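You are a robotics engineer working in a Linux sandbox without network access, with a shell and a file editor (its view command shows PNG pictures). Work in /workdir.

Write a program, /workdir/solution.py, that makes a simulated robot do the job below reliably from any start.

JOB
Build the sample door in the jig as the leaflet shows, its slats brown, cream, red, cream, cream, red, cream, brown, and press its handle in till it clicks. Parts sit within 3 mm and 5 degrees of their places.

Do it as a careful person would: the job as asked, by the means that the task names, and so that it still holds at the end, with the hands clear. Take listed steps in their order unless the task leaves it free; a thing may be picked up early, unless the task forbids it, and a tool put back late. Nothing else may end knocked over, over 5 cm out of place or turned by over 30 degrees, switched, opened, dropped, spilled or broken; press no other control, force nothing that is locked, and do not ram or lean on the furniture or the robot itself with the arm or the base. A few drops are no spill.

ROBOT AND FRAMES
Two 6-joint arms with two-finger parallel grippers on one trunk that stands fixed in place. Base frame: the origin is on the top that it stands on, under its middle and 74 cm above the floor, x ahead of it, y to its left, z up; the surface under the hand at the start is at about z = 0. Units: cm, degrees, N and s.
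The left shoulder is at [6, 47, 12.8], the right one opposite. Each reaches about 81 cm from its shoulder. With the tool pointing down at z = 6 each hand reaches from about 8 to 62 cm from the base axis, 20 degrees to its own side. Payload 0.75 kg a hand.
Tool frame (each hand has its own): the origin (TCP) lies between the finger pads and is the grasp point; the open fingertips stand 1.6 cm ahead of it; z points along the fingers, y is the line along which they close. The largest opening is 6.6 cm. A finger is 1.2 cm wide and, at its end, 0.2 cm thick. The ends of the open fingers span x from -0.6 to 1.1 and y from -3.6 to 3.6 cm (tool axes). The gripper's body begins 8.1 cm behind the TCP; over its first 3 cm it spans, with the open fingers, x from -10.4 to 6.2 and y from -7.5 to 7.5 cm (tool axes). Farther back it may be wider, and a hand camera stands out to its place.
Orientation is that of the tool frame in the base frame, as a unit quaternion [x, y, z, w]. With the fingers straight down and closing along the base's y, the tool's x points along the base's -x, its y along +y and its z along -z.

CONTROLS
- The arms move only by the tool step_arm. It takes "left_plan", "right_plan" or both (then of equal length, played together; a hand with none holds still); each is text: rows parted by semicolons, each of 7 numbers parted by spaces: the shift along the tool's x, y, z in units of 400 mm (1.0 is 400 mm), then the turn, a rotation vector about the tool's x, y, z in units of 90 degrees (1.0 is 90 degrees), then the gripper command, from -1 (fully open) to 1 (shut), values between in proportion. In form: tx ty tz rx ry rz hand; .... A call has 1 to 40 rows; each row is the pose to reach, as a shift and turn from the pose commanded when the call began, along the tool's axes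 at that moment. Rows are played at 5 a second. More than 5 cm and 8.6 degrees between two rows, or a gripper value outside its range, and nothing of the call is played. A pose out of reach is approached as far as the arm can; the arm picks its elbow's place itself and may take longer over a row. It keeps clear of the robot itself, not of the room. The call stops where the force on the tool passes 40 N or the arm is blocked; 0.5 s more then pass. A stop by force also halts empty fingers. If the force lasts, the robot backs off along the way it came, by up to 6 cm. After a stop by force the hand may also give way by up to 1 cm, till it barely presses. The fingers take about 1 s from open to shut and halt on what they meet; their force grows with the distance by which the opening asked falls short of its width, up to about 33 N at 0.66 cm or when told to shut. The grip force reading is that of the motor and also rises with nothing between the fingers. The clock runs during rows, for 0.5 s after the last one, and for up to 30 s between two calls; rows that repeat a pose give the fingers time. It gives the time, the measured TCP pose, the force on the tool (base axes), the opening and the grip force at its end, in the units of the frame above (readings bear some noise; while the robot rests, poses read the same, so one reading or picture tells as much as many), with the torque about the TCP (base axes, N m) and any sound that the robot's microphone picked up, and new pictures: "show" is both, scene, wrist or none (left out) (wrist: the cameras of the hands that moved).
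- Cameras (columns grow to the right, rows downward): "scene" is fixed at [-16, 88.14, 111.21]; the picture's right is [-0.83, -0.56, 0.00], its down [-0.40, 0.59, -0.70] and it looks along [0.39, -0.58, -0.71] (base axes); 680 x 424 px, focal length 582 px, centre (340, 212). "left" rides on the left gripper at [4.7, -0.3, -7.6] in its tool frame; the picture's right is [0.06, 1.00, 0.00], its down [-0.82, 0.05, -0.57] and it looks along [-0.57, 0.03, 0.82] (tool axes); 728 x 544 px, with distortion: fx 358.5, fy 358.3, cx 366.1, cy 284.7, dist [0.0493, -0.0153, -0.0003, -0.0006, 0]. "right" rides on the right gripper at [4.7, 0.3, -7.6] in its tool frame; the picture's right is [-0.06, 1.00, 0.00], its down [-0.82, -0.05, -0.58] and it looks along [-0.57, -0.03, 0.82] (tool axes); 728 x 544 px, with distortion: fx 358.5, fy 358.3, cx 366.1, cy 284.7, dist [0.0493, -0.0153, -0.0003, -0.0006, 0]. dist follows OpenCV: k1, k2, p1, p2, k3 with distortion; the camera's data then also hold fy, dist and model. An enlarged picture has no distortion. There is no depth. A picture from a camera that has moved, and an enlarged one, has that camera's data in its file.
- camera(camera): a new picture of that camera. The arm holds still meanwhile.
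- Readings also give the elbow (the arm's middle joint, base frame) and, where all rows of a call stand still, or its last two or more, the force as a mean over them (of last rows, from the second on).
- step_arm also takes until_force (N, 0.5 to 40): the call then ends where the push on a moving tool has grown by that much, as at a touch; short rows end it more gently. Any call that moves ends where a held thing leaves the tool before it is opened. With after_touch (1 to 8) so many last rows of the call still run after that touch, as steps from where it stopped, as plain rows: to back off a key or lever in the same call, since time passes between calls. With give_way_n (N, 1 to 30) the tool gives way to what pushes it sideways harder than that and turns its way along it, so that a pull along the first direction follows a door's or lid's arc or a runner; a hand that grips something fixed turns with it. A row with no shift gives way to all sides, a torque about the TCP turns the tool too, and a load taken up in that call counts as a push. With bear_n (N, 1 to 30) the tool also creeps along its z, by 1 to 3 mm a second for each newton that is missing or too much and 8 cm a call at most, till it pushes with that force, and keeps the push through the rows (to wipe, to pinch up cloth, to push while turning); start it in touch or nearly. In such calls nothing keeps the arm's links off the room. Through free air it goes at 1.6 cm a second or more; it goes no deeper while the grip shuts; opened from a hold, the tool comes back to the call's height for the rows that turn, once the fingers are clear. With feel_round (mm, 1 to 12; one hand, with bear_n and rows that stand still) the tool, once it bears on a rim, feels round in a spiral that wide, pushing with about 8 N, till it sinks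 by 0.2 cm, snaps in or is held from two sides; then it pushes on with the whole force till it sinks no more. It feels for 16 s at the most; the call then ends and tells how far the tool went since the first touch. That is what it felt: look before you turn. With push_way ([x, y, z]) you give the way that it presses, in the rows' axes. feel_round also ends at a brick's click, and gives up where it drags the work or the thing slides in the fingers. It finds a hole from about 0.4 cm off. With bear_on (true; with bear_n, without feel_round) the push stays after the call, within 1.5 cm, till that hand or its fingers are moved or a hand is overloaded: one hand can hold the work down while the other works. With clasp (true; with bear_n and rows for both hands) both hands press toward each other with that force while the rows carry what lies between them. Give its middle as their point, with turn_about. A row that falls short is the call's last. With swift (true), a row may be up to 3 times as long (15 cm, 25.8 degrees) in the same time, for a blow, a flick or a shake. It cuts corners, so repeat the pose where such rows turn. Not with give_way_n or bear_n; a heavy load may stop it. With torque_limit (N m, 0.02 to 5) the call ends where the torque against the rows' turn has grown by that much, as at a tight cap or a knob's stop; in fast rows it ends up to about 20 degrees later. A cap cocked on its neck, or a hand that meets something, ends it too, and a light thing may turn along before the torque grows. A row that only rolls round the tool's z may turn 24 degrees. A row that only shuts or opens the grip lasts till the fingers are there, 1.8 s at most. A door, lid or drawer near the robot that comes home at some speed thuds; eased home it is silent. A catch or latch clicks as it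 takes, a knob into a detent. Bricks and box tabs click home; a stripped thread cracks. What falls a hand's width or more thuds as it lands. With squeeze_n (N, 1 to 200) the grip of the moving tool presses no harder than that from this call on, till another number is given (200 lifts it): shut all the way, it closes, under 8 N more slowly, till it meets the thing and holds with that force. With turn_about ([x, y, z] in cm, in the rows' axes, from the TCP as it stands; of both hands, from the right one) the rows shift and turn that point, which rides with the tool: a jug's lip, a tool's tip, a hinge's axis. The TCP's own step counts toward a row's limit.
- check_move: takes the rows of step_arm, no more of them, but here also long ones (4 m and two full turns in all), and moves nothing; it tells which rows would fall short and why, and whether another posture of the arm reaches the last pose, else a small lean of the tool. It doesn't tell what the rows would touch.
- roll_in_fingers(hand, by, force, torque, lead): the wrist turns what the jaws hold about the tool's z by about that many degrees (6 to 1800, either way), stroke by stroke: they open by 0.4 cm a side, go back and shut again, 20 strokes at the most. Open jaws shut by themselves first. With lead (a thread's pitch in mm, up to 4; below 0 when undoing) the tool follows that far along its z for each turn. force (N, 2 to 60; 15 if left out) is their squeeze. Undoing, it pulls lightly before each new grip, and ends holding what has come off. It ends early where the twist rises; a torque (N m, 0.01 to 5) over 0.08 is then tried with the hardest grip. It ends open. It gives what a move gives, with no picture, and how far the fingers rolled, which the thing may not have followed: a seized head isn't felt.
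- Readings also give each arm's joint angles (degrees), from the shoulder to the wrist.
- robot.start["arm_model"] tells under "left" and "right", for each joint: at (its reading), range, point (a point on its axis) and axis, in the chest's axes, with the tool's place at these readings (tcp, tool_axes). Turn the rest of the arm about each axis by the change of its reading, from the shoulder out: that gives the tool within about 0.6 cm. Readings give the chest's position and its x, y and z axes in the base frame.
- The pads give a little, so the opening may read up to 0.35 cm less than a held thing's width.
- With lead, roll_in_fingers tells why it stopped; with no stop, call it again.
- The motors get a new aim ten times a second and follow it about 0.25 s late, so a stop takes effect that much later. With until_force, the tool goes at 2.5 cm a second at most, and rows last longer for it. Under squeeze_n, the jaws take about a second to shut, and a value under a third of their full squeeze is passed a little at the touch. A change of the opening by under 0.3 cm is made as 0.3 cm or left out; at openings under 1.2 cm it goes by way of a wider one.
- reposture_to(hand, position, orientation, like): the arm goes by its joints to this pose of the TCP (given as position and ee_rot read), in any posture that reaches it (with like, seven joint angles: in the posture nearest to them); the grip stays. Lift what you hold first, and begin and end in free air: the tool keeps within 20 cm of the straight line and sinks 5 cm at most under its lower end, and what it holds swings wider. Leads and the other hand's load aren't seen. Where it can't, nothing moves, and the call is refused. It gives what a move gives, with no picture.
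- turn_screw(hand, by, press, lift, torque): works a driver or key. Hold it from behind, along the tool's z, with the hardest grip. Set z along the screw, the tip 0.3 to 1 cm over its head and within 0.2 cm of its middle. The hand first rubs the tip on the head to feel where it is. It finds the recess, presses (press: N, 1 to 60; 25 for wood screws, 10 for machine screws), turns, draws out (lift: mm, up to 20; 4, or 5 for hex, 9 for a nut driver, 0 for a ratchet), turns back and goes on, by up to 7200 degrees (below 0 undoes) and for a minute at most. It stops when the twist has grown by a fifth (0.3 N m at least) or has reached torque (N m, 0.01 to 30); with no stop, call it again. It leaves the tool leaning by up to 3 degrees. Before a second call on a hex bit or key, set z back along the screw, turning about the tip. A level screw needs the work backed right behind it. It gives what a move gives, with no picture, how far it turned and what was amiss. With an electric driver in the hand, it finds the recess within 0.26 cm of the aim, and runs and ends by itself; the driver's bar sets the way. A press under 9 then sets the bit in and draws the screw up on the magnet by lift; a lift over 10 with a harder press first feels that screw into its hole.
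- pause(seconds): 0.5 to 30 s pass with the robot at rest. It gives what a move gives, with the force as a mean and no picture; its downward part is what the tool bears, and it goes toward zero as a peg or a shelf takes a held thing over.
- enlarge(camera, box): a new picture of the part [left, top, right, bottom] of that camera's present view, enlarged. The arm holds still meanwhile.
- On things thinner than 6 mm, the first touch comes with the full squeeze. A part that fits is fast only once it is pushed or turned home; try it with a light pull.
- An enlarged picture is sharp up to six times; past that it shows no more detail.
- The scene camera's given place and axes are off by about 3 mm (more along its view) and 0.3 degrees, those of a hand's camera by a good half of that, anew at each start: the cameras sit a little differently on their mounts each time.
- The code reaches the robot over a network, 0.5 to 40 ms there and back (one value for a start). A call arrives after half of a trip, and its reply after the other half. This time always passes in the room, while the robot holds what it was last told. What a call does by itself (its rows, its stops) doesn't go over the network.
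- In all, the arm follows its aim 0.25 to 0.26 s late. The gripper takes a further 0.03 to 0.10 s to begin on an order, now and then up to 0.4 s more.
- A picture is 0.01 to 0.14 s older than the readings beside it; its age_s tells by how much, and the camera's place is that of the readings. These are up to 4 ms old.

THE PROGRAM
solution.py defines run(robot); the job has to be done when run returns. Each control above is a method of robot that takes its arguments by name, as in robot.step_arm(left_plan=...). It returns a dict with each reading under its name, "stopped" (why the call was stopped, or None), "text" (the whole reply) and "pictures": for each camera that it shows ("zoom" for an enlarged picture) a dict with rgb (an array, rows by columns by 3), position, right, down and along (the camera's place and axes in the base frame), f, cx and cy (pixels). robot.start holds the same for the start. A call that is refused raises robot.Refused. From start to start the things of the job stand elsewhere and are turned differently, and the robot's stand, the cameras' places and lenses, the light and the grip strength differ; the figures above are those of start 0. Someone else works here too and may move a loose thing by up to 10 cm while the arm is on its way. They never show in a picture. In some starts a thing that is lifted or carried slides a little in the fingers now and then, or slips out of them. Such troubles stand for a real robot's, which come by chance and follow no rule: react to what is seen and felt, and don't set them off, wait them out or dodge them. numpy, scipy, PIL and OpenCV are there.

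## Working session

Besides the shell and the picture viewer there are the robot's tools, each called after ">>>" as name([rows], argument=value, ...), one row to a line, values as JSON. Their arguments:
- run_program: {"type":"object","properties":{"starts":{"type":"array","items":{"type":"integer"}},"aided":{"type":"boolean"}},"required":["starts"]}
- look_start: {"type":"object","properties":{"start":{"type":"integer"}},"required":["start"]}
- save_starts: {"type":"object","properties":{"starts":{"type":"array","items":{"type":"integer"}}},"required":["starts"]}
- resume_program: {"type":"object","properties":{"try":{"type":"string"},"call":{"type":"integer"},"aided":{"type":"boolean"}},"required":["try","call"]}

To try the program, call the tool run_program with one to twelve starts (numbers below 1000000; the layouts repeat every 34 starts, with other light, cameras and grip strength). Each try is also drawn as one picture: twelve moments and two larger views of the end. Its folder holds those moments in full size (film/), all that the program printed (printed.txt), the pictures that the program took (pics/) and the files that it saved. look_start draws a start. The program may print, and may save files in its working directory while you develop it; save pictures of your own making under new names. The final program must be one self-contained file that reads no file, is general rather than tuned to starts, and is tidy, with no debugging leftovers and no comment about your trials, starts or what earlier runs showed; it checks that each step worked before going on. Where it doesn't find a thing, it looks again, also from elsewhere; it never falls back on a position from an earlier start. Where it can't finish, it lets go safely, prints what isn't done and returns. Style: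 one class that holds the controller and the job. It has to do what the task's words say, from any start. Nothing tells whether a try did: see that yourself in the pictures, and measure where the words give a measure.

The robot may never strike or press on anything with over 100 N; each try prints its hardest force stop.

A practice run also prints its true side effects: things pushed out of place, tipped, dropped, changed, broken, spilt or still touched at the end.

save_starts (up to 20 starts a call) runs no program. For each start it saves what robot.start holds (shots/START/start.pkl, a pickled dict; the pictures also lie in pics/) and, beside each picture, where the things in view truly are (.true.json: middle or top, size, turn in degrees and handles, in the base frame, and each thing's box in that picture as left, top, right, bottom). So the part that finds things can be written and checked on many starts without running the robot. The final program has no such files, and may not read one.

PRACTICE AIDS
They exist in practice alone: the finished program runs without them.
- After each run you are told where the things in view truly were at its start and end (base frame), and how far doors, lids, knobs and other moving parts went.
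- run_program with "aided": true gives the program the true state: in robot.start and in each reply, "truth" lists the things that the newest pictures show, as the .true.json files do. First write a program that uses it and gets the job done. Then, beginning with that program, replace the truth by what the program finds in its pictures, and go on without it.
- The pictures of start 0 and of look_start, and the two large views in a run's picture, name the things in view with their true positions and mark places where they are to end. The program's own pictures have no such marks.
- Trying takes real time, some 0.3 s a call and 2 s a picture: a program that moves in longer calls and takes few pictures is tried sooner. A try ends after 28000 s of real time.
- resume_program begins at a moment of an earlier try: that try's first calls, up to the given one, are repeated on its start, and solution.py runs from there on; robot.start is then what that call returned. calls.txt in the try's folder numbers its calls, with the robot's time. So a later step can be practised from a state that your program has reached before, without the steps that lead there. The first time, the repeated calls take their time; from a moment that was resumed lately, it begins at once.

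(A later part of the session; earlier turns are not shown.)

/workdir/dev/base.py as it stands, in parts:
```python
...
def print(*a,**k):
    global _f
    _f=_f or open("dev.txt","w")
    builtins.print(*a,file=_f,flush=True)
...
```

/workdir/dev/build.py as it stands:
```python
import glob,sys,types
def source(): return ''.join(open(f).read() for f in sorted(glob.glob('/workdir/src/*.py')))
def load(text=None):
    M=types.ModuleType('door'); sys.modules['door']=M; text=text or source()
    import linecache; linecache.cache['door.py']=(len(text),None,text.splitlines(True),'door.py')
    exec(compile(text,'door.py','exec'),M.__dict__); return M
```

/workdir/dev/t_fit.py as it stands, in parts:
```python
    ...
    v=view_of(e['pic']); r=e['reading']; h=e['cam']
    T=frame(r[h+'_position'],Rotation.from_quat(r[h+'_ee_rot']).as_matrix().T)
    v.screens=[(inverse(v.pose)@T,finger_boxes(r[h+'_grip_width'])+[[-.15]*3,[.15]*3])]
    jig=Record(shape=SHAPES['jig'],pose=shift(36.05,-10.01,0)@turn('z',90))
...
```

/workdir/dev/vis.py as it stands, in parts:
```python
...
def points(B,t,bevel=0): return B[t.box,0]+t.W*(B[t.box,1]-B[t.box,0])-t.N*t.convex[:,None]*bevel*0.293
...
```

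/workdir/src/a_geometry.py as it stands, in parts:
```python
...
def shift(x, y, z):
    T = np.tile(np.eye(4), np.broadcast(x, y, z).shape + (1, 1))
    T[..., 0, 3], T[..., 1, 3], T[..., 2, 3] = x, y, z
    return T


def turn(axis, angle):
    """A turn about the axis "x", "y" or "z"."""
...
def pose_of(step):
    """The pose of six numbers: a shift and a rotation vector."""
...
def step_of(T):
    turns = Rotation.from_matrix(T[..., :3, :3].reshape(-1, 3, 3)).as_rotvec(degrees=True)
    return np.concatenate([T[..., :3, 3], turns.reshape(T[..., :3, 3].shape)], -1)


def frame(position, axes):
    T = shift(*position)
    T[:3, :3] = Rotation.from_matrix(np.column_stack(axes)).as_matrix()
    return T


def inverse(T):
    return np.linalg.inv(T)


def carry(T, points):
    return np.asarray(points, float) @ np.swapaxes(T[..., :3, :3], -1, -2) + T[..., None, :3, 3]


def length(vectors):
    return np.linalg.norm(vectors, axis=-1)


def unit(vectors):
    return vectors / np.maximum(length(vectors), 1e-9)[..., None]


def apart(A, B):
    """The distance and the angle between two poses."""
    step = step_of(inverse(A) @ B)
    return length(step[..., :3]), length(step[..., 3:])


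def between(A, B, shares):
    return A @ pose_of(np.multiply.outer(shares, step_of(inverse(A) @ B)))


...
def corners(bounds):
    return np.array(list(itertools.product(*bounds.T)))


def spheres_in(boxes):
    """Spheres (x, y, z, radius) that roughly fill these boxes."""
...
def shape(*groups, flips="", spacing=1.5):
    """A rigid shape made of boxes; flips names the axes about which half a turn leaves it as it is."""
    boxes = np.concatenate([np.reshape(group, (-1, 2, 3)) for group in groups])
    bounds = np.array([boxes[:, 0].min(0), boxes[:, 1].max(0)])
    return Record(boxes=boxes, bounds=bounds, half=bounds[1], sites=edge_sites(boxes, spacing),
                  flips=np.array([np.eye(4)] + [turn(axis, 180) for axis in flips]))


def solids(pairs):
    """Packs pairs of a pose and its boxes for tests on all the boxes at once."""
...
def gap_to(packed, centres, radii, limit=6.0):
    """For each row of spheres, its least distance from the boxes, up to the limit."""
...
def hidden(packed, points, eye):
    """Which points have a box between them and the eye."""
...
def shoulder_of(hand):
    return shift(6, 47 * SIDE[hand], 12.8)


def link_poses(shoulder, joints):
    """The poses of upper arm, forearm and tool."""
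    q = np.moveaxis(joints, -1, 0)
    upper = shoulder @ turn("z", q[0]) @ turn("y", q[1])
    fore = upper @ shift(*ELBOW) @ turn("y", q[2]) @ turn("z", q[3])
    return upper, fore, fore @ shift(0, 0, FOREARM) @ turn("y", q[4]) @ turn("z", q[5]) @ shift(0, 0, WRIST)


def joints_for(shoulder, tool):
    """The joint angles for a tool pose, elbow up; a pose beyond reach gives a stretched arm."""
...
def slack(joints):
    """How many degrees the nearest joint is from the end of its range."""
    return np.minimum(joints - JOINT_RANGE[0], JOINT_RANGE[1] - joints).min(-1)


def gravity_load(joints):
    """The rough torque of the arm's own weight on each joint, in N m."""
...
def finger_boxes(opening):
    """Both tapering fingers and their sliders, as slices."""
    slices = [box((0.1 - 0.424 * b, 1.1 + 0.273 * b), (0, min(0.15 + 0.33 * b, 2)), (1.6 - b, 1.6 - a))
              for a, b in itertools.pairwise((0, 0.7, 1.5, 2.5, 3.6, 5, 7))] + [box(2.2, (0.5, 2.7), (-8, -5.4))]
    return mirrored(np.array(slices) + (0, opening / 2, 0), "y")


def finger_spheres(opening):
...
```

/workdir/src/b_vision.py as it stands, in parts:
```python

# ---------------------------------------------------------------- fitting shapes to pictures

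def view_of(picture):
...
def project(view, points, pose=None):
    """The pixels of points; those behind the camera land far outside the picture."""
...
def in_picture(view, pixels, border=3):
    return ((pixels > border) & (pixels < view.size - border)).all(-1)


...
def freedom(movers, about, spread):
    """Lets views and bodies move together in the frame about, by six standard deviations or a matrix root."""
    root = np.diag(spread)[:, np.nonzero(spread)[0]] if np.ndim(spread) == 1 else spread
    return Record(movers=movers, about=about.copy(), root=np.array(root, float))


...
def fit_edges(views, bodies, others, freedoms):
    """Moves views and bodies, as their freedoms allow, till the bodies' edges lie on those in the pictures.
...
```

View /workdir/pics/m1.png

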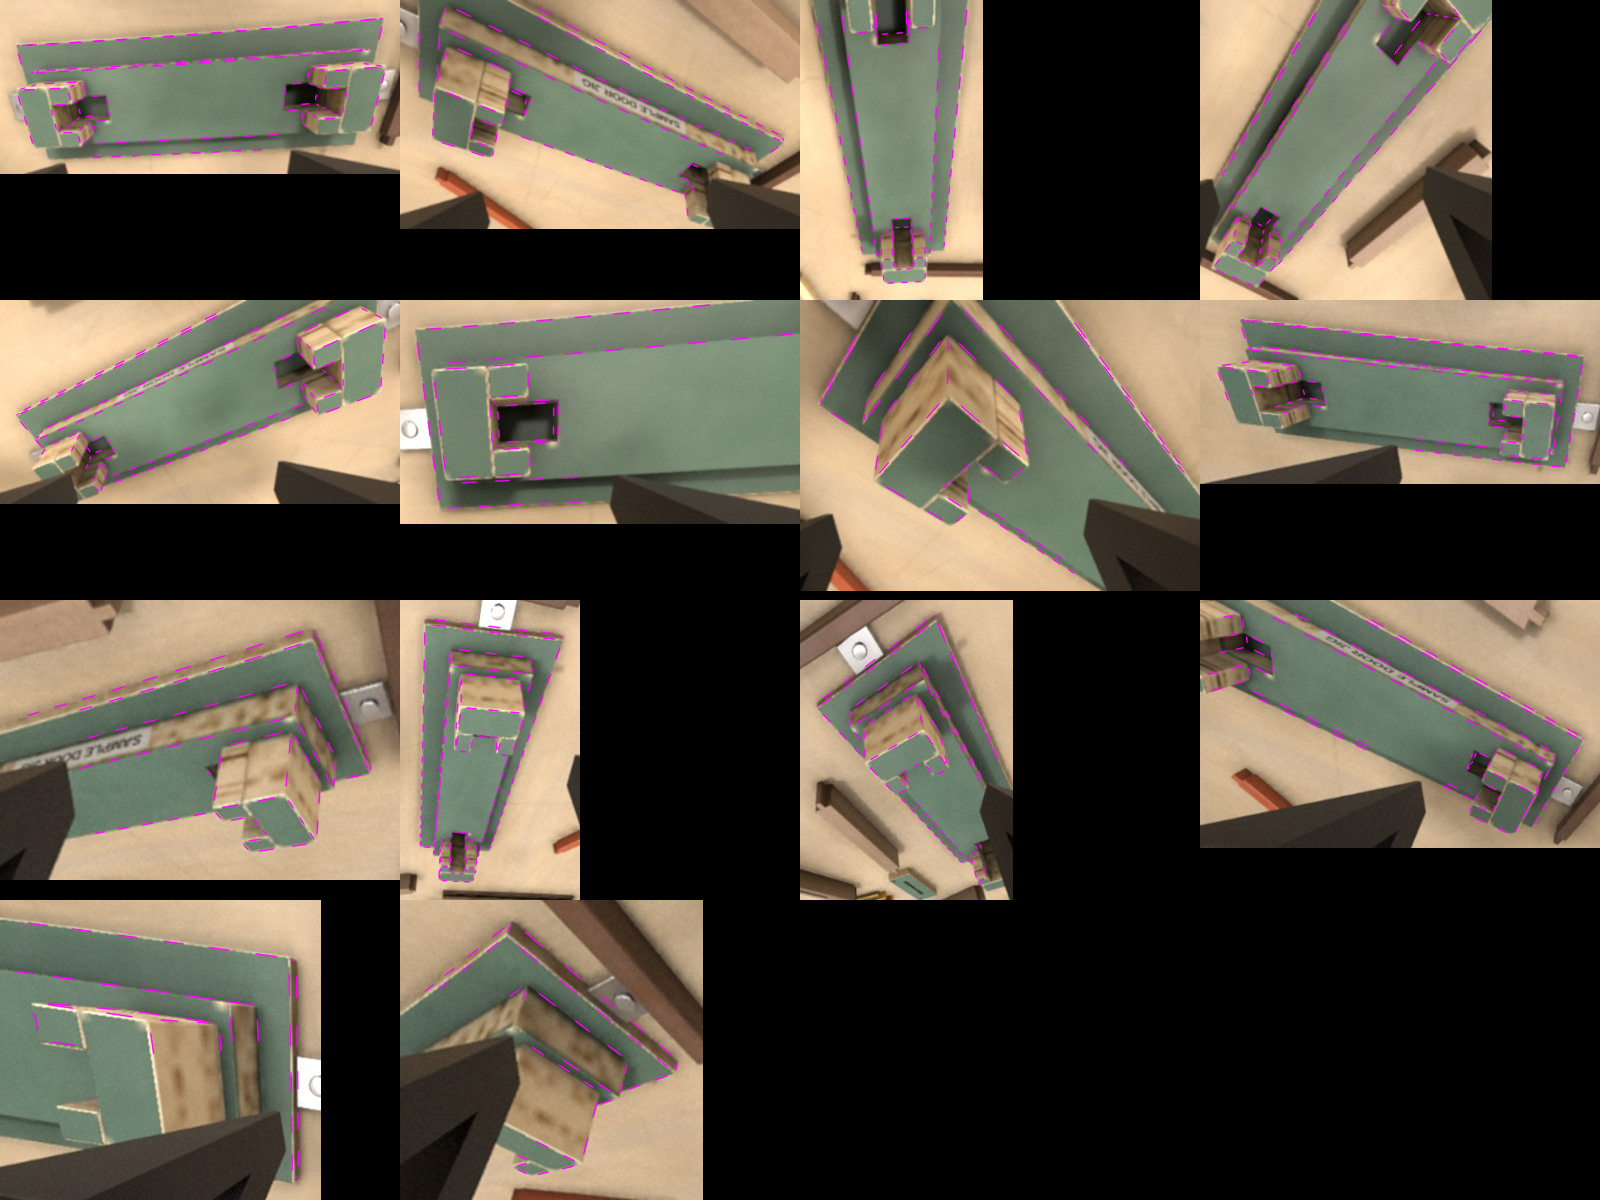

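```bash
cd /workdir/src && cat > c_control.py <<'EOF'


# ---------------------------------------------------------------- the controller and the job

# What may be amiss in an arm, as standard deviations: its foot, its camera's mount, and for each joint an offset,
# a give under load and a wave. The first three numbers place both arms against the jig.
ARM_DOUBT = np.r_[0.25, 0.25, 0.2, 0.2, 0.2, 0.2, 0.17, 0.17, 0.2, 0.2, 0.2, 0.2,
                  1.5, 1.5, 1.5, 3, 3, 3, 0, 0.1, 0.1, 0.7, 0.7, 0.7, [0.25] * 12]
DOUBT = np.r_[1.5, 1.5, 2, ARM_DOUBT, ARM_DOUBT]
CAMERA_DOUBT = np.array([0.12, 0.12, 0.12, 0.15, 0.15, 0.15])
JOINT_WEIGHT = np.array([1.3, 1.2, 1.0, 0.5, 0.6, 0.35])
FRICTION = np.array([0.55, 1.1, 0.75, 0.3, 0.3, 0.3]) * 0
PARKED = {hand: np.array([0.0, -25, 105, 0, 100, 0]) for hand in HANDS}


class Setback(Exception):
    """A step didn't work out; the job goes on from what is then seen."""


class DoorBuilder:
    def __init__(self, robot):
        self.robot, self.reading = robot, robot.start
        self.random = np.random.default_rng(1)
        self.errors, self.doubt = np.zeros(len(DOUBT)), np.diag(DOUBT ** 2)
        self.arms = {}
        for hand in HANDS:
            tool = self.read_pose(hand)
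            self.arms[hand] = Record(aim=tool, opening=OPEN, held=None, way=np.zeros(6), trim=np.zeros(6),
                                     mount=inverse(tool) @ view_of(robot.start["pictures"][hand]).pose)
        self.jig, self.loose, self.built = None, [], []
        self.fixtures = []

    # ------------------------------------------------------------ where the arms truly are

    def read_pose(self, hand):
        return frame(self.reading[hand + "_position"], Rotation.from_quat(self.reading[hand + "_ee_rot"]).as_matrix().T)

    def read_joints(self, hand):
        return joints_for(shoulder_of(hand), self.read_pose(hand))

    def width(self, hand):
        return self.reading[hand + "_grip_width"]

    def arm_errors(self, hand, errors=None):
        errors = self.errors if errors is None else errors
        first = 3 + len(ARM_DOUBT) * HANDS.index(hand)
        return errors[..., first:first + len(ARM_DOUBT)].reshape(errors.shape[:-1] + (-1, 6)).swapaxes(0, -2)

    def shoulder(self, hand, errors=None):
        x, y, angle = (self.errors if errors is None else errors)[..., :3].T
        common = shift(36 + x, y, 0) @ turn("z", angle) @ shift(-36, 0, 0)
        return common @ shoulder_of(hand) @ pose_of(self.arm_errors(hand, errors)[0])

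    def bend(self, hand, read, errors=None):
        """By how much the joints truly differ from their readings."""
        offset, give, sine, cosine = self.arm_errors(hand, errors)[2:]
        return offset + give * gravity_load(read) + sine * np.sin(np.radians(read)) + cosine * np.cos(np.radians(read))

    def mount(self, hand, errors=None):
        return self.arms[hand].mount @ pose_of(self.arm_errors(hand, errors)[1])

    def camera_pose(self, hand, read, errors=None):
        joints = read + self.bend(hand, read, errors)
        return link_poses(self.shoulder(hand, errors), joints)[2] @ self.mount(hand, errors)

    def joints(self, hand):
        read = self.read_joints(hand)
        return read + self.bend(hand, read)

    def tool(self, hand):
        return link_poses(self.shoulder(hand), self.joints(hand))[2]

    def solve(self, hand, tools):
        return joints_for(self.shoulder(hand), tools)

    def take_picture(self, hand, points=None):
        """A picture from a hand; with points, enlarged to just hold them."""
        if points is None:
            picture = self.robot.camera(camera=hand)["pictures"][hand]
        else:
            lens = view_of(self.robot.start["pictures"][hand])
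            pixels = project(lens, points, self.tool(hand) @ self.mount(hand)).clip(0, lens.size)
            half = lens.size * np.clip((np.ptp(pixels, axis=0) / lens.size).max() / 2, 0.12, 0.5)
            middle = ((pixels.min(0) + pixels.max(0)) / 2).clip(half, lens.size - half)
            window = np.rint(np.r_[middle - half, middle + half]).astype(int).tolist()
            picture = self.robot.enlarge(camera=hand, box=window)["pictures"]["zoom"]
        view = view_of(picture)
        view.hand, view.read = hand, joints_for(shoulder_of(hand), view.pose @ inverse(self.arms[hand].mount))
        view.pose = self.camera_pose(hand, view.read)
        view.screens = self.screens(hand, view.pose)
        return view

    def screens(self, hand, camera):
        """The robot's own boxes, a little larger, as seen from a camera."""
        pad = np.array([[-1] * 3, [1] * 3])
        own = self.arm_boxes(hand)
        return ([(inverse(self.mount(hand)), finger_boxes(self.width(hand)) + 0.06 * pad)]
                + [(inverse(camera) @ T, boxes + 0.2 * pad)
                   for T, boxes in own[:2] + self.arm_boxes(OTHER[hand]) + [(np.eye(4), FURNITURE)]])

    def camera_freedom(self, view, riders=()):
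        """Puts a view where the arm's model has it, and gives the freedom that the model leaves it."""
        view.pose = self.camera_pose(view.hand, view.read)
        nudged = self.camera_pose(view.hand, view.read, self.errors + 0.01 * np.eye(len(DOUBT)))
        slope = step_of(inverse(view.pose) @ nudged).T / 0.01
        spread = slope @ self.doubt @ slope.T
        spread += np.diag(CAMERA_DOUBT ** 2 + 0.003 * np.diag(spread))
        free = freedom([view, *riders], view.pose, np.linalg.cholesky(spread))
        free.slope = slope
        return free

    def learn(self, free):
        """Improves the arm's model by what a fit has found out about its camera."""
        spread = free.root @ free.root.T
        gain = self.doubt @ free.slope.T @ inverse(spread)
        self.errors = self.errors + gain @ free.step
        self.doubt = self.doubt - gain @ (spread - free.left) @ gain.T

    # ------------------------------------------------------------ keeping clear

    def arm_boxes(self, hand, joints=None, opening=None):
        upper, fore, tool = link_poses(self.shoulder(hand), self.joints(hand) if joints is None else joints)
        fingers = finger_boxes(self.width(hand) if opening is None else opening)
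        return [(upper, UPPER_ARM_BOXES), (fore, FOREARM_BOXES), (tool, HAND_BOXES), (tool, fingers)]

    def room(self, without=()):
        """Everything that stands in the arms' way, as pairs of a pose and boxes."""
        pairs = [(np.eye(4), TABLE), (np.eye(4), FURNITURE), *self.fixtures]
        pairs += [(self.jig.pose, JIG_HULL)] if self.jig else []
        return pairs + [(part.pose, part.shape.bounds) for part in self.loose + self.built
                        if not any(part is other for other in without)]

    def other_arm(self, hand):
        other = OTHER[hand]
        held = self.arms[other].held
        return self.arm_boxes(other) + ([(self.tool(other) @ held.grasp, held.shape.bounds)] if held else [])

    def gap_meter(self, hand, pairs, opening=None, held=None):
        """A function that gives, for rows of joint angles, how far the arm and its load stay from the boxes."""
        packed, shoulder = solids(pairs), self.shoulder(hand)
        tool = [ARM_SPHERES[2], finger_spheres(self.width(hand) if opening is None else opening)]
        if held is not None:
            load = spheres_in(held.shape.bounds[None])
            tool.append(np.c_[carry(held.grasp, load[:, :3]), load[:, 3]])
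        spheres = ARM_SPHERES[:2] + [np.vstack(tool)]
        radii = np.concatenate([s[:, 3] for s in spheres])

        def gaps(joints):
            links = link_poses(shoulder, np.reshape(joints, (-1, 6)))
            return gap_to(packed, np.concatenate([carry(T, s[:, :3]) for T, s in zip(links, spheres)], 1), radii)
        return gaps

    def find_path(self, hand, goal, tries=150):
        """Corners of a way in joint angles that keeps clear of everything, or None."""
        start = self.joints(hand)
        gaps = self.gap_meter(hand, self.room() + self.other_arm(hand), held=self.arms[hand].held)
        ends = np.array([start, goal])
        end_gaps = gaps(ends)

        def cost(a, b):
            return length((a - b) * JOINT_WEIGHT)

        def clear(a, b):
            rows = np.linspace(a, b, 2 + int(cost(a, b) / 2.5))
            need = np.minimum(3.0, (end_gaps - 0.15 + 0.12 * cost(rows[:, None], ends)).min(1))
            return all((gaps(rows[k::4]) >= need[k::4]).all() for k in range(min(4, len(rows))))

        if clear(start, goal):
            return [start, goal]
        trees, found = [[[start]], [[goal]]], []
        for attempt in range(tries):
            side = attempt % 2
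            branch = trees[side][int(len(trees[side]) * self.random.random() ** 3)]
            node = branch[-1] + (ends[1 - side] - branch[-1]) * self.random.uniform(0, 0.6)
            node = np.clip(node + self.random.normal(0, 1, 6) * self.random.uniform(4, 20) / JOINT_WEIGHT
                           - (0, 8, 0, 0, 0, 0), *JOINT_RANGE)
            if gaps(node)[0] < 3 or not clear(branch[-1], node):
                continue
            trees[side].append(branch + [node])
            for twig in sorted(trees[1 - side], key=lambda twig: cost(twig[-1], node) + 15 * len(twig))[:2]:
                if clear(node, twig[-1]):
                    found.append((branch + [node] + twig[::-1])[::1 - 2 * side])
                    break
            if len(found) >= 4:
                break
        if not found:
            return None
        way = min(found, key=lambda way: sum(cost(a, b) + 8 for a, b in itertools.pairwise(way)))
        for k in list(range(len(way) - 2, 0, -1)):
            if clear(way[k - 1], way[k + 1]):
                del way[k]
        for k, share in itertools.product(range(1, len(way) - 1), (0.5, 0.3)):
            node = way[k] + share * ((way[k - 1] + way[k + 1]) / 2 - way[k])
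            if clear(way[k - 1], node) and clear(node, way[k + 1]):
                way[k] = node
        return way

    # ------------------------------------------------------------ moving

    def send(self, hand, aims, **options):
        """Plays these aims as rows, with more rows where they lie far apart. True if nothing cut it short."""
        arm, rows = self.arms[hand], []
        for before, after in itertools.pairwise([arm.aim, *aims]):
            far, angle = apart(before, after)
            count = 1 + int(max(far / 4.8, angle / 8.2))
            rows += list(between(before, after, np.arange(1, count + 1) / count))
        while rows:
            steps = step_of(inverse(arm.aim) @ np.array(rows[:40]))
            count = np.argmax(np.r_[length(steps[:, 3:]), 180] > 150)
            numbers = np.c_[steps[:count] / ([40] * 3 + [90] * 3), np.full(count, 1 - 2 * arm.opening / OPEN)]
            plan = ";".join(" ".join(f"{number:.6f}" for number in row) for row in numbers)
            self.reading = self.robot.step_arm(**{hand + "_plan": plan}, **options)
            arm.aim, rows = rows[count - 1], rows[count:]
            if self.reading["stopped"] or "out of reach" in self.reading["text"]:
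                arm.aim = self.read_pose(hand)
                return False
        return True

    def play(self, hand, joints, **options):
        """Takes the arm through rows of true joint angles, with its aim ahead by what friction and weight take."""
        arm = self.arms[hand]
        read = joints - self.bend(hand, joints - self.bend(hand, joints))
        return self.send(hand, link_poses(shoulder_of(hand), read)[2], **options)

    def follow(self, hand, way):
        """Goes along the corners of a way, easing into and out of each."""
        rows = []
        for a, b in itertools.pairwise(way):
            fine = np.linspace(a, b, 30)
            far, angle = apart(*(link_poses(np.eye(4), part)[2] for part in (fine[:-1], fine[1:])))
            effort = np.r_[0, np.cumsum(np.max([far / 4.2, angle / 7.6, np.full(29, abs(b - a).max() / 29 / 9)], 0) + 1e-6)]
            strides = np.minimum(np.arange(1, np.ceil(effort[-1]) + 3), 2.5)
            strides = np.minimum(strides, strides[::-1])
            rows += list(a + np.outer(np.interp(np.cumsum(strides) / strides.sum(), effort / effort[-1],
                                                np.linspace(0, 1, 30)), b - a))
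        if not self.play(hand, np.array(rows)):
            raise Setback(f"the {hand} arm was stopped on its way")

    def go(self, hand, goal):
        """Moves an arm to these joint angles, with the other arm out of the way if need be."""
        other = OTHER[hand]
        crowded = self.gap_meter(hand, self.other_arm(hand), held=self.arms[hand].held)(goal)[0] < 1
        way = None if crowded else self.find_path(hand, goal)
        if way is None and not self.arms[other].held:
            aside = self.find_path(other, PARKED[other], 400)
            if aside:
                self.follow(other, aside)
        way = way or self.find_path(hand, goal, 500)
        if way is None:
            raise Setback(f"no free way for the {hand} arm")
        self.follow(hand, way)

    # ------------------------------------------------------------ looking

    def viewpoint(self, hand, points, toward, distance, leeway=15.0, avoid=(), without=()):
        """Joint angles at which a hand's camera sees the points, from about this direction and distance, or None."""
        count, middle = 1500, points.mean(0)
        back = unit(unit(np.array(toward, float)) + self.random.normal(0, np.radians(leeway), (count, 3)))
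        far = distance * self.random.uniform(0.85, 1.3, count)
        right = unit(np.cross(back, self.random.normal(size=(count, 3))))
        cameras = shift(*(middle + back * far[:, None]).T)
        cameras[:, :3, :3] = np.stack([right, np.cross(right, back), -back], -1)
        cameras = cameras @ turn("x", -self.random.uniform(5, 28, count))
        mount = self.mount(hand)
        joints = self.solve(hand, cameras @ inverse(mount))
        cost = (np.degrees(np.arccos(np.clip(back @ unit(np.array(toward, float)), -1, 1))) / leeway
                + 3 * abs(far / distance - 1) + length((joints - self.joints(hand)) * JOINT_WEIGHT) / 60)
        lens = view_of(self.robot.start["pictures"][hand])
        pixels = project(lens, points, cameras)
        fingers = solids([(inverse(mount), finger_boxes(self.width(hand)))])
        chosen = np.nonzero(slack(joints) > 3)[0]
        local = carry(inverse(cameras[chosen]), points)
        seen = in_picture(lens, pixels[chosen], 15) & ~hidden(fingers, local.reshape(-1, 3), np.zeros(3)).reshape(local.shape[:2])
        cost[chosen] += 8 * (1 - seen.mean(1))
        gaps = self.gap_meter(hand, self.room() + list(avoid), held=self.arms[hand].held)
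        blockers, best = solids(self.room(without)[1:] + list(avoid)), (np.inf, None)
        for k in chosen[np.argsort(cost[chosen])][:120]:
            if cost[k] < best[0] and gaps(joints[k])[0] > 2.5:
                best = min(best, (cost[k] + 8 * hidden(blockers, points, cameras[k, :3, 3]).mean(), k))
        return None if best[1] is None else joints[best[1]]

    def sight_jig(self, view):
        """Fits the jig in a view and learns from it where that arm truly is."""
        free = self.camera_freedom(view)
        fit_edges([view], [self.jig], self.loose + self.built, [free])
        good = self.jig.shown > 50 and self.jig.found > 0.75
        if good:
            self.learn(free)
        return good
EOF
cat > ../dev/harness.py <<'EOF'
import sys,os,time,pickle,builtins,traceback,numpy as np
sys.path.insert(0,'/workdir/dev')
import build
np.set_printoptions(suppress=True,linewidth=220,precision=2)
class Wrap:
    def __init__(s,robot):
        s._r=robot; s.start=robot.start; s.Refused=robot.Refused; s.n=0; s.calls=[]; s.truth=robot.start.get('truth'); s.time=0; s.real=0
    def __getattr__(s,name):
        f=getattr(s._r,name)
        def call(**k):
            t=time.time(); r=f(**k); s.n+=1; s.real+=time.time()-t; s.time=r.get('time_s',s.time)
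            if r.get('truth'): s.truth=r['truth']
            s.calls.append((s.n,name,k,{a:b for a,b in r.items() if a!='pictures'})); return r
        return call
LOG=None
def log(*a):
    global LOG
    LOG=LOG or open('dev.txt','w'); builtins.print(*a,file=LOG,flush=True)
def truth_things(w):
    t=w.truth
    return t['things'] if isinstance(t,dict) else t
EOF
cat > ../solution.py <<'EOF'
import sys; sys.path.insert(0,'/workdir/dev')
from harness import *
M=build.load(); globals().update({k:v for k,v in M.__dict__.items() if k[0]!='_'})
def run(robot):
    w=Wrap(robot); d=DoorBuilder(w)
    st=int(os.getcwd().split('start')[-1]); jx,jy,_=pickle.load(open('/workdir/dev/lay.pkl','rb'))[st%34][0]
    d.jig=Record(shape=SHAPES['jig'],pose=shift(jx,jy,0)@turn('z',90))
    d.fixtures=[(np.eye(4),box((jx+15,100),(-3,60),(0,30))),(np.eye(4),box((jx+32,100),100,(0,100))),(np.eye(4),box(100,100,(0,3)))]
    pts=carry(d.jig.pose,corners(box(12,2,(6.9,7))))
    out=[]; moves=[]; rng=np.random.default_rng(st)
    def note(h,q0,ok=True):
        a=d.arms[h]; moves.append(dict(h=h,q0=q0,cmd=joints_for(shoulder_of(h),a.aim),read=d.read_joints(h),F=d.reading[h+'_force'],M=d.reading[h+'_torque']))
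    for h in HANDS:
        d.go(OTHER[h],PARKED[h])
        for k in range(30):
            az=rng.uniform(-90,90)+(135 if h=='left' else 225); el=rng.uniform(50,80) if k<4 else rng.uniform(15,80)
            tw=[np.cos(np.radians(az))*np.cos(np.radians(el)),np.sin(np.radians(az))*np.cos(np.radians(el)),np.sin(np.radians(el))]
            real=d.joints; 
            if k>=4: d.joints=lambda hh,q=rng.uniform([-60,0,60,-170,40,-170],[60,40,100,170,100,170]): q if hh==h else real(hh)
            t=time.time(); q=d.viewpoint(h,pts,tw,rng.uniform(22,32)); d.joints=real
            if q is None: continue
            way=d.find_path(h,q); t1=time.time()-t
            if way is None: log('no way'); continue
            try: d.follow(h,way)
            except Setback as e: log(e,d.reading['text']); 
            note(h,way[-2]-d.bend(h,way[-2]))
            v=d.take_picture(h); free=d.camera_freedom(v); fit_edges([v],[d.jig],[],[free])
            good=d.jig.shown>50 and d.jig.found>.75
            log(h,q.round(),len(way),'step',free.step,'prior',np.sqrt(np.diag(free.root@free.root.T)),d.jig.shown,round(d.jig.found,2),'t',w.time,round(w.real),round(t1,2))
            out.append(dict(h=h,read=v.read,pose=v.pose,left=free.left,prior=free.root@free.root.T,step=free.step,found=d.jig.found,shown=d.jig.shown,mount=d.arms[h].mount,jig=d.jig.pose))
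            if good: d.learn(free)
    log(d.errors[:3],d.arm_errors('left'),d.arm_errors('right'))
    pickle.dump((out,moves,w.calls),open('log.pkl','wb'))
EOF
cat > ../dev/fake.py <<'EOF'
# smoke test without the simulator
import pickle,sys,os,numpy as np
sys.path.insert(0,'/workdir'); sys.path.insert(0,'/workdir/dev')
import build; M=build.load()
from scipy.spatial.transform import Rotation
class Fake:
    class Refused(Exception): pass
    def __init__(s,n):
        s.start=pickle.load(open(f'/workdir/shots/{n}/start.pkl','rb')); s.r=dict(s.start); s.T={}; s.M={}
        for h in M.HANDS:
            s.T[h]=M.frame(s.r[h+'_position'],Rotation.from_quat(s.r[h+'_ee_rot']).as_matrix().T); s.M[h]=M.inverse(s.T[h])@M.view_of(s.start['pictures'][h]).pose
    def step_arm(s,**k):
        s.r=dict(s.r)
        for h in M.HANDS:
            if h+'_plan' in k:
                rows=np.array([[float(x) for x in r.split()] for r in k[h+'_plan'].split(';')]); T=s.T[h]=s.T[h]@M.pose_of(rows[-1,:6]*([40]*3+[90]*3))
                s.r[h+'_position']=T[:3,3]; s.r[h+'_ee_rot']=Rotation.from_matrix(T[:3,:3]).as_quat(); s.r['time_s']+=.5+.2*len(rows); s.r[h+'_grip_width']=3.3*(1-rows[-1,6])
        return s.r
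    def camera(s,camera):
        T=s.T[camera]@s.M[camera]; p=dict(s.start['pictures'][camera],position=T[:3,3],right=T[:3,0],down=T[:3,1],along=T[:3,2]); return dict(pictures={camera:p,'zoom':p})
    def enlarge(s,camera,box): return s.camera(camera)
if __name__=='__main__':
    os.makedirs('/tmp/start3',exist_ok=True); os.chdir('/tmp/start3')
    import solution; solution.run(Fake(3))
EOF
cd ../dev; time OMP_NUM_THREADS=1 python3 fake.py; head -12 /tmp/start3/dev.txt; wc -l /tmp/start3/dev.txt
```

```text
left [ -43.   22.   72.  -37.   61. -162.] 2 step [ 0.53  5.76 -1.73  0.36 -5.2   5.62] prior [2.21 1.72 2.09 3.81 3.53 3.52] 138.0 0.22 t 6.0 0 0.02
left [ -68.    8.   96.   13.   28. -157.] 2 step [ 1.6   0.96 -1.7   4.14 -2.85  2.36] prior [2.01 1.77 2.02 3.69 3.38 3.77] 161.0 0.3 t 8.7 0 0.02
left [ -64.    5.   98.    1.   24. -163.] 2 step [ 1.63 -2.38 -0.57  3.73  3.66  3.85] prior [2.05 1.69 2.01 3.76 3.28 3.8 ] 170.0 0.21 t 10.2 0 0.01
left [ -50.   17.   78.  -30.   50. -148.] 2 step [ 1.4  -0.49 -1.33  1.84 -1.55  5.35] prior [2.19 1.67 2.1  3.62 3.6  3.65] 131.0 0.21 t 11.899999999999999 0 0.01
left [-59.  42.  38. -11.  91. -13.] 2 step [-1.07 -2.04 -1.86  6.63 -7.29  2.02] prior [2.13 1.69 1.9  3.81 3.54 3.54] 128.0 0.18 t 17.499999999999996 0 0.01
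left [ -81.   39.   28.   23.   92. -126.] 2 step [-1.83 -1.01 -3.12  3.17 -3.58 -1.78] prior [2.   2.18 2.16 3.57 3.4  3.89] 118.0 0.28 t 21.199999999999996 0 0.01
left [-42.   6. 120. -83.  48.  30.] 2 step [ 0.09  0.21  1.8   3.07 -0.22  0.98] prior [1.61 1.96 1.65 3.77 2.98 4.  ] 109.0 0.3 t 25.899999999999995 0 0.01
left [ -48.   31.   57.  -35.   71. -103.] 2 step [ 1.03  0.09 -4.7   4.16  2.01  7.28] prior [1.92 2.02 2.11 3.07 3.85 3.91] 135.0 0.46 t 29.799999999999997 0 0.01
left [ -80.   33.   54.   26.   69. -133.] 2 step [-1.34 -0.25 -0.07  1.17 -1.03 -1.47] prior [2.05 2.03 2.24 3.51 3.7  3.68] 109.0 0.23 t 32.099999999999994 0 0.01
left [-70.  10.  97.  27.  32.  99.] 2 step [-1.43 -2.12 -0.94  3.31  0.53 -5.14] prior [1.95 1.87 1.85 2.35 3.93 4.28] 111.0 0.26 t 39.699999999999996 0 0.01
left [ -83.   28.   78.   49.   48. -157.] 2 step [ 0.81 -0.27  0.83 -1.25  3.72 -0.8 ] prior [2.1  1.86 2.23 3.67 3.7  3.51] 105.0 0.29 t 47.3 0 0.01
left [ -40.    9.  136. -128.   55.   21.] 3 step [ 0.75 -0.03  3.09 -1.75  5.86 -4.51] prior [1.82 1.81 1.58 3.64 3.13 4.02] 149.0 0.26 t 53.0 0 0.03
70 /tmp/start3/dev.txt
real	0m7.912s
user	0m7.618s
sys	0m0.282s
```

>>> run_program(starts=[3,22,23])

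```text
start 3: the program ran to its end; ended at 291 s after 142 calls; force stops 0; side effects: none; picture: runs/011_start3/film.png
truly, at the start (base frame, cm): grooved oak stile middle [47.3, -41.6, 1.0], turned -87.0 degrees; grooved oak stile middle [43.5, -51.4, 1.0], turned -79.0 degrees; plain oak rail middle [24.8, -9.4, 1.5], turned -95.0 degrees; walnut slat middle [42.7, 21.9, 0.8], turned -85.0 degrees; maple slat middle [24.2, 26.0, 0.8], turned -90.0 degrees; cherry slat middle [54.6, -16.4, 0.8], turned -124.0 degrees; maple slat middle [33.6, 24.9, 0.8], turned -96.0 degrees; plain oak rail middle [22.8, -37.9, 1.5], turned 18.0 degrees; maple slat middle [49.1, 16.1, 0.8], turned -81.0 degrees; cherry slat middle [12.3, 8.7, 0.8], turned -106.0 degrees; maple slat middle [19.4, 16.3, 0.8], turned -97.0 degrees; walnut slat middle [32.8, 8.5, 0.8], turned -5.0 degrees; slotted oak rail middle [11.0, -14.7, 1.5], turned -73.0 degrees; brass carrying handle middle [12.6, -27.3, 0.7], turned -7.0 degrees; leaflet middle [62.6, 25.5, 13.3], turned -90.0 degrees
truly, at the end (base frame, cm): grooved oak stile middle [47.3, -41.6, 1.0], turned -87.0 degrees; grooved oak stile middle [43.5, -51.4, 1.0], turned -79.0 degrees; plain oak rail middle [24.8, -9.4, 1.5], turned -95.0 degrees; walnut slat middle [42.7, 21.9, 0.8], turned -85.0 degrees; maple slat middle [24.2, 26.0, 0.8], turned -90.0 degrees; cherry slat middle [54.6, -16.4, 0.8], turned -124.0 degrees; maple slat middle [33.6, 24.9, 0.8], turned -96.0 degrees; plain oak rail middle [22.8, -37.9, 1.5], turned 18.0 degrees; maple slat middle [49.1, 16.1, 0.8], turned -81.0 degrees; cherry slat middle [12.3, 8.7, 0.8], turned -106.0 degrees; maple slat middle [19.4, 16.3, 0.8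], turned -97.0 degrees; walnut slat middle [32.8, 8.5, 0.8], turned -5.0 degrees; slotted oak rail middle [11.0, -14.7, 1.5], turned -73.0 degrees; brass carrying handle middle [12.6, -27.3, 0.7], turned -7.0 degrees

start 22: the program ran to its end; ended at 313 s after 146 calls; force stops 0; side effects: none; picture: runs/011_start22/film.png
truly, at the start (base frame, cm): grooved oak stile middle [42.5, -33.1, 1.0], turned -72.0 degrees; grooved oak stile middle [40.3, -50.7, 1.0], turned -88.0 degrees; plain oak rail middle [41.6, 8.6, 1.5], turned -4.0 degrees; walnut slat middle [46.3, 22.0, 0.8], turned -83.0 degrees; maple slat middle [38.3, 26.3, 0.8], turned -83.0 degrees; cherry slat middle [50.8, 21.0, 0.8], turned -90.0 degrees; maple slat middle [12.1, 22.7, 0.8], turned -98.0 degrees; plain oak rail middle [10.9, -24.8, 1.5], turned -114.0 degrees; maple slat middle [54.6, 22.9, 0.8], turned -92.0 degrees; cherry slat middle [19.7, 27.0, 0.8], turned 102.0 degrees; maple slat middle [22.9, -3.2, 0.8], turned -28.0 degrees; walnut slat middle [25.7, 14.5, 0.8], turned 178.0 degrees; slotted oak rail middle [26.0, -15.7, 1.5], turned -24.0 degrees; brass carrying handle middle [53.4, -20.1, 0.7], turned -99.0 degrees; leaflet middle [67.2, 22.6, 13.3], turned -89.0 degrees
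truly, at the end (base frame, cm): grooved oak stile middle [42.5, -33.1, 1.0], turned -72.0 degrees; grooved oak stile middle [40.3, -50.7, 1.0], turned -88.0 degrees; plain oak rail middle [41.6, 8.6, 1.5], turned -4.0 degrees; walnut slat middle [46.3, 22.0, 0.8], turned -83.0 degrees; maple slat middle [38.3, 26.3, 0.8], turned -83.0 degrees; cherry slat middle [50.8, 21.0, 0.8], turned -90.0 degrees; plain oak rail middle [10.9, -24.8, 1.5], turned -114.0 degrees; maple slat middle [54.6, 22.9, 0.8], turned -92.0 degrees; cherry slat middle [19.7, 27.0, 0.8], turned 102.0 degrees; maple slat middle [22.9, -3.2, 0.8], turned -28.0 degrees; walnut slat middle [25.7, 14.5, 0.8], turned 178.0 degrees; slotted oak rail middle [26.0, -15.7, 1.5], turned -24.0 degrees; brass carrying handle middle [53.4, -20.1, 0.7], turned -99.0 degrees

start 23: the program ran to its end; ended at 317 s after 147 calls; force stops 0; side effects: none; picture: runs/011_start23/film.png
truly, at the start (base frame, cm): grooved oak stile middle [37.1, -19.1, 1.0], turned -104.0 degrees; grooved oak stile middle [45.4, -28.9, 1.0], turned -90.0 degrees; plain oak rail middle [23.7, 12.9, 1.5], turned -116.0 degrees; walnut slat middle [43.1, 39.8, 0.8], turned -88.0 degrees; maple slat middle [13.9, 29.8, 0.8], turned -109.0 degrees; cherry slat middle [47.9, 38.6, 0.8], turned -80.0 degrees; maple slat middle [39.3, 37.4, 0.8], turned -93.0 degrees; plain oak rail middle [14.2, -29.6, 1.5], turned -175.0 degrees; maple slat middle [50.8, 20.3, 0.8], turned -86.0 degrees; cherry slat middle [25.8, 35.1, 0.8], turned -62.0 degrees; maple slat middle [33.4, 51.4, 0.8], turned 88.0 degrees; walnut slat middle [32.4, 16.4, 0.8], turned -95.0 degrees; slotted oak rail middle [53.3, -36.6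, 1.5], turned 178.0 degrees; brass carrying handle middle [54.8, 1.0, 0.7], turned 84.0 degrees; leaflet middle [67.4, 43.0, 13.3], turned -90.0 degrees
truly, at the end (base frame, cm): grooved oak stile middle [37.1, -19.1, 1.0], turned -104.0 degrees; grooved oak stile middle [45.4, -28.9, 1.0], turned -90.0 degrees; plain oak rail middle [23.7, 12.9, 1.5], turned -116.0 degrees; walnut slat middle [43.1, 39.8, 0.8], turned -88.0 degrees; maple slat middle [13.9, 29.8, 0.8], turned -109.0 degrees; cherry slat middle [47.9, 38.6, 0.8], turned -80.0 degrees; maple slat middle [39.3, 37.4, 0.8], turned -93.0 degrees; plain oak rail middle [14.2, -29.6, 1.5], turned -175.0 degrees; maple slat middle [50.8, 20.3, 0.8], turned -86.0 degrees; cherry slat middle [25.8, 35.1, 0.8], turned -62.0 degrees; maple slat middle [33.4, 51.4, 0.8], turned 88.0 degrees; walnut slat middle [32.4, 16.4, 0.8], turned -95.0 degrees; slotted oak rail middle [53.3, -36.6, 1.5], turned 178.0 degrees; brass carrying handle middle [54.8, 1.0, 0.7], turned 84.0 degrees; leaflet middle [67.4, 43.0, 13.3], turned -90.0 degrees
```

```bash
cd /workdir; awk 'NR<=8 || NR%5==0' runs/011_start3/dev.txt | cut -c1-200; tail -13 runs/011_start22/dev.txt | cut -c1-200
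cat > dev/an3.py <<'EOF'
import build,pickle,numpy as np
M=build.load(); globals().update({k:v for k,v in M.__dict__.items() if k[0]!='_'})
np.set_printoptions(suppress=True,linewidth=200,precision=2)
for st in(3,22,23):
    out,moves,calls=pickle.load(open(f'../runs/011_start{st}/log.pkl','rb'))
    print(st,'found',np.sort([o['found'] for o in out])[:12])
    for h in HANDS:
        m=[x for x in moves if x['h']==h]; cmd=np.array([x['cmd'] for x in m]); rd=np.array([x['read'] for x in m]); d=cmd-np.array([x['q0'] for x in m]); g=gravity_load(rd)
        o=[]
        for j in range(6):
            k=abs(d[:,j])>4; A=np.c_[np.sign(d[k,j]),np.ones(k.sum())]
            if j in(1,2,3,4): A=np.c_[A,g[k,j]-(g[k,j].mean() if j<3 else 0)]
            e=(cmd-rd)[k,j]; x=np.linalg.lstsq(A,e,rcond=None)[0]; o.append(f'{x} {np.std(e-A@x):.2f}')
        print(h[0],' | '.join(o))
EOF
cd dev; python3 an3.py
```

```text
left [ -43.   22.   72.  -37.   61. -162.] 2 step [ 0.    0.68 -0.86  3.81  3.73 -1.75] prior [2.21 1.72 2.09 3.8  3.54 3.53] 137.0 0.96 t 6.1 4 0.01
left [ -68.    9.   94.   11.   28. -155.] 2 step [ 0.32 -0.06 -0.41  0.56 -0.02  0.25] prior [0.41 0.47 0.54 1.69 0.58 0.66] 165.0 0.92 t 9.3 7 0.02
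left [ -63.    7.   96.   -1.   25. -161.] 2 step [-0.02 -0.02  0.05  0.02  0.01  0.16] prior [0.17 0.17 0.17 0.26 0.25 0.22] 166.0 0.96 t 11.0 8 0.01
left [ -50.   20.   74.  -30.   51. -149.] 2 step [-0.11  0.01 -0.04 -0.    0.06 -0.05] prior [0.17 0.16 0.16 0.24 0.24 0.24] 135.0 0.91 t 12.8 9 0.01
left [-59.  35.  51.  -6.  71. -47.] 2 step [ 0.09  0.1   0.04  0.1  -0.03  0.  ] prior [0.31 0.26 0.22 0.47 0.47 0.4 ] 142.0 0.94 t 17.3 12 0.01
left [ -82.   29.   49.   25.   80. -118.] 2 step [-0.04 -0.   -0.06  0.02  0.26  0.18] prior [0.19 0.19 0.17 0.28 0.3  0.41] 120.0 0.78 t 19.9 14 0.01
left [-42.   8. 117. -82.  48.  29.] 2 step [-0.26 -0.15  0.02 -0.01  0.17  0.02] prior [0.21 0.23 0.19 0.49 0.4  0.43] 111.0 0.95 t 24.4 17 0.02
left [ -48.   34.   52.  -35.   72. -104.] 2 step [ 0.05  0.1   0.    0.11 -0.07 -0.1 ] prior [0.15 0.15 0.16 0.22 0.22 0.21] 130.0 0.93 t 28.4 20 0.01
left [-69.  13.  95.  25.  32. 101.] 2 step [ 0.07 -0.08  0.05 -0.01 -0.1  -0.11] prior [0.17 0.16 0.14 0.23 0.27 0.31] 135.0 0.97 t 38.8 26 0.01
left [ -81.   22.   70.   25.   59. -123.] 2 step [-0.02 -0.02 -0.02 -0.13 -0.01 -0.03] prior [0.14 0.14 0.13 0.18 0.18 0.17] 112.0 0.83 t 59.3 40 0.01
left [-33.  16. 109. -90.  61. -19.] 2 step [-0.03 -0.06  0.14  0.   -0.01  0.13] prior [0.14 0.14 0.13 0.18 0.18 0.18] 133.0 0.94 t 78.8 53 0.02
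left [-71.   3. 119.  49.  15. -66.] 2 step [ 0.   -0.03  0.09  0.03  0.03  0.02] prior [0.14 0.14 0.13 0.18 0.2  0.21] 136.0 0.89 t 107.2 69 0.01
right [ 28.  -4. 101.  36.  70.  76.] 2 step [-0.18  0.83  0.48  0.06 -0.4  -0.05] prior [1.56 1.11 1.54 2.91 3.74 3.67] 141.0 0.94 t 151.7 93 0.02
right [ 53.   1.  82.   7.  76. 115.] 2 step [ 0.11 -0.02 -0.07 -0.03 -0.18  0.14] prior [0.16 0.17 0.15 0.23 0.22 0.23] 166.0 0.95 t 179.3 109 0.01
right [ 38.  -1. 103.  29.  54. 111.] 2 step [-0.02 -0.05 -0.02 -0.05  0.13  0.02] prior [0.13 0.13 0.13 0.18 0.18 0.17] 133.0 0.95 t 200.6 123 0.01
right [ 22.  -7. 111.  54.  66.  70.] 2 step [-0.07  0.01  0.01 -0.05  0.19 -0.1 ] prior [0.13 0.13 0.13 0.18 0.18 0.17] 149.0 0.95 t 218.5 136 0.01
right [ 97.  -3. 112. -48.  88.  29.] 3 step [ 0.   -0.05  0.02 -0.02 -0.09 -0.11] prior [0.14 0.14 0.13 0.19 0.18 0.18] 135.0 0.81 t 253.3 158 0.03
right [ 80.  24.  64. -29.  94. 130.] 2 step [ 0.02 -0.08 -0.06 -0.02 -0.    0.13] prior [0.14 0.13 0.13 0.18 0.17 0.18] 115.0 0.8 t 277.5 173 0.01
[-0.49  1.04  1.02] [[-0.05  0.07  0.17 -0.15  0.1  -0.  ]
 [ 0.12  0.02  0.01 -0.15 -0.03  0.02]] [[ 0.03 -0.04 -0.16  0.11 -0.08 -0.02]
 [-0.02 -0.02  0.08  0.08  0.01 -0.08]]
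right [  77.   31.   62.  -43.   98. -104.] 2 step [-0.01  0.02 -0.03 -0.06 -0.05  0.04] prior [0.14 0.13 0.13 0.18 0.18 0.18] 144.0 0.9 t 304.8 184 0.01
right [ 35. -25. 128.  47.  42.  48.] 2 step [-0.01 -0.   -0.01  0.01  0.05 -0.07] prior [0.14 0.13 0.13 0.17 0.19 0.17] 144.0 0.86 t 312.8 189 0.01
[ 0.44 -3.38 -0.33] [[ 0.06 -0.16 -0.07 -0.14  0.22  0.  ]
 [-0.2   0.06 -0.27  0.04 -0.14 -0.09]
 [ 0.28 -0.27 -0.15 -0.4   0.14 -2.28]
 [ 0.    0.02 -0.02  0.13 -0.09 -0.15]
 [ 0.07  0.07 -0.    0.13 -0.05  0.01]
 [ 0.12 -0.02 -0.13  0.07  0.02  0.09]] [[-0.05  0.06  0.01  0.13  0.12  0.01]
 [ 0.1   0.    0.35 -0.03  0.06  0.03]
 [ 0.77  0.22 -0.4  -1.86 -1.58 -0.22]
 [ 0.    0.01 -0.01  0.08  0.09 -0.29]
 [-0.02 -0.02 -0.05 -0.03 -0.    0.01]
 [ 0.09  0.03  0.02  0.16 -0.02 -0.02]]
3 found [0.77 0.78 0.78 0.8  0.8  0.81 0.82 0.82 0.83 0.83 0.85 0.85]
l [0.15 0.04] 0.11 | [ 0.86 -0.32 -0.22] 0.12 | [ 0.37 -0.09 -0.2 ] 0.25 | [ 0.14 -0.17  0.2 ] 0.18 | [ 0.13 -0.08 -0.02] 0.24 | [0.16 0.13] 0.21
r [ 0.01 -0.22] 0.14 | [ 0.64 -0.5  -0.13] 0.24 | [ 0.49 -0.17 -0.47] 0.35 | [0.17 0.72 0.14] 0.21 | [ 0.28 -0.02  0.36] 0.21 | [ 0.23 -0.3 ] 0.32
22 found [0.76 0.86 0.87 0.89 0.9  0.9  0.9  0.9  0.9  0.9  0.91 0.91]
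l [0.11 0.  ] 0.08 | [ 0.78 -0.57 -0.25] 0.19 | [ 0.27  0.18 -0.08] 0.43 | [ 0.29 -0.18 -0.  ] 0.24 | [ 0.15 -0.22 -0.44] 0.24 | [0.13 0.02] 0.34
r [0.05 0.12] 0.19 | [ 0.76 -0.2  -0.19] 0.21 | [ 0.38 -0.09 -0.63] 0.20 | [ 0.16 -0.09  0.54] 0.30 | [ 0.26 -0.1   0.49] 0.17 | [0.32 0.12] 0.39
23 found [0.76 0.81 0.82 0.82 0.83 0.84 0.86 0.86 0.88 0.89 0.89 0.9 ]
l [0.12 0.03] 0.14 | [ 0.72 -0.33 -0.22] 0.12 | [ 0.47 -0.01  0.03] 0.25 | [ 0.25 -0.17  0.27] 0.15 | [ 0.23 -0.12  0.14] 0.22 | [0.24 0.11] 0.20
r [0.08 0.06] 0.12 | [ 0.75 -0.18 -0.14] 0.15 | [ 0.25 -0.17 -0.46] 0.24 | [0.22 0.05 0.47] 0.32 | [ 0.16 -0.28  0.21] 0.17 | [0.2  0.01] 0.40
```

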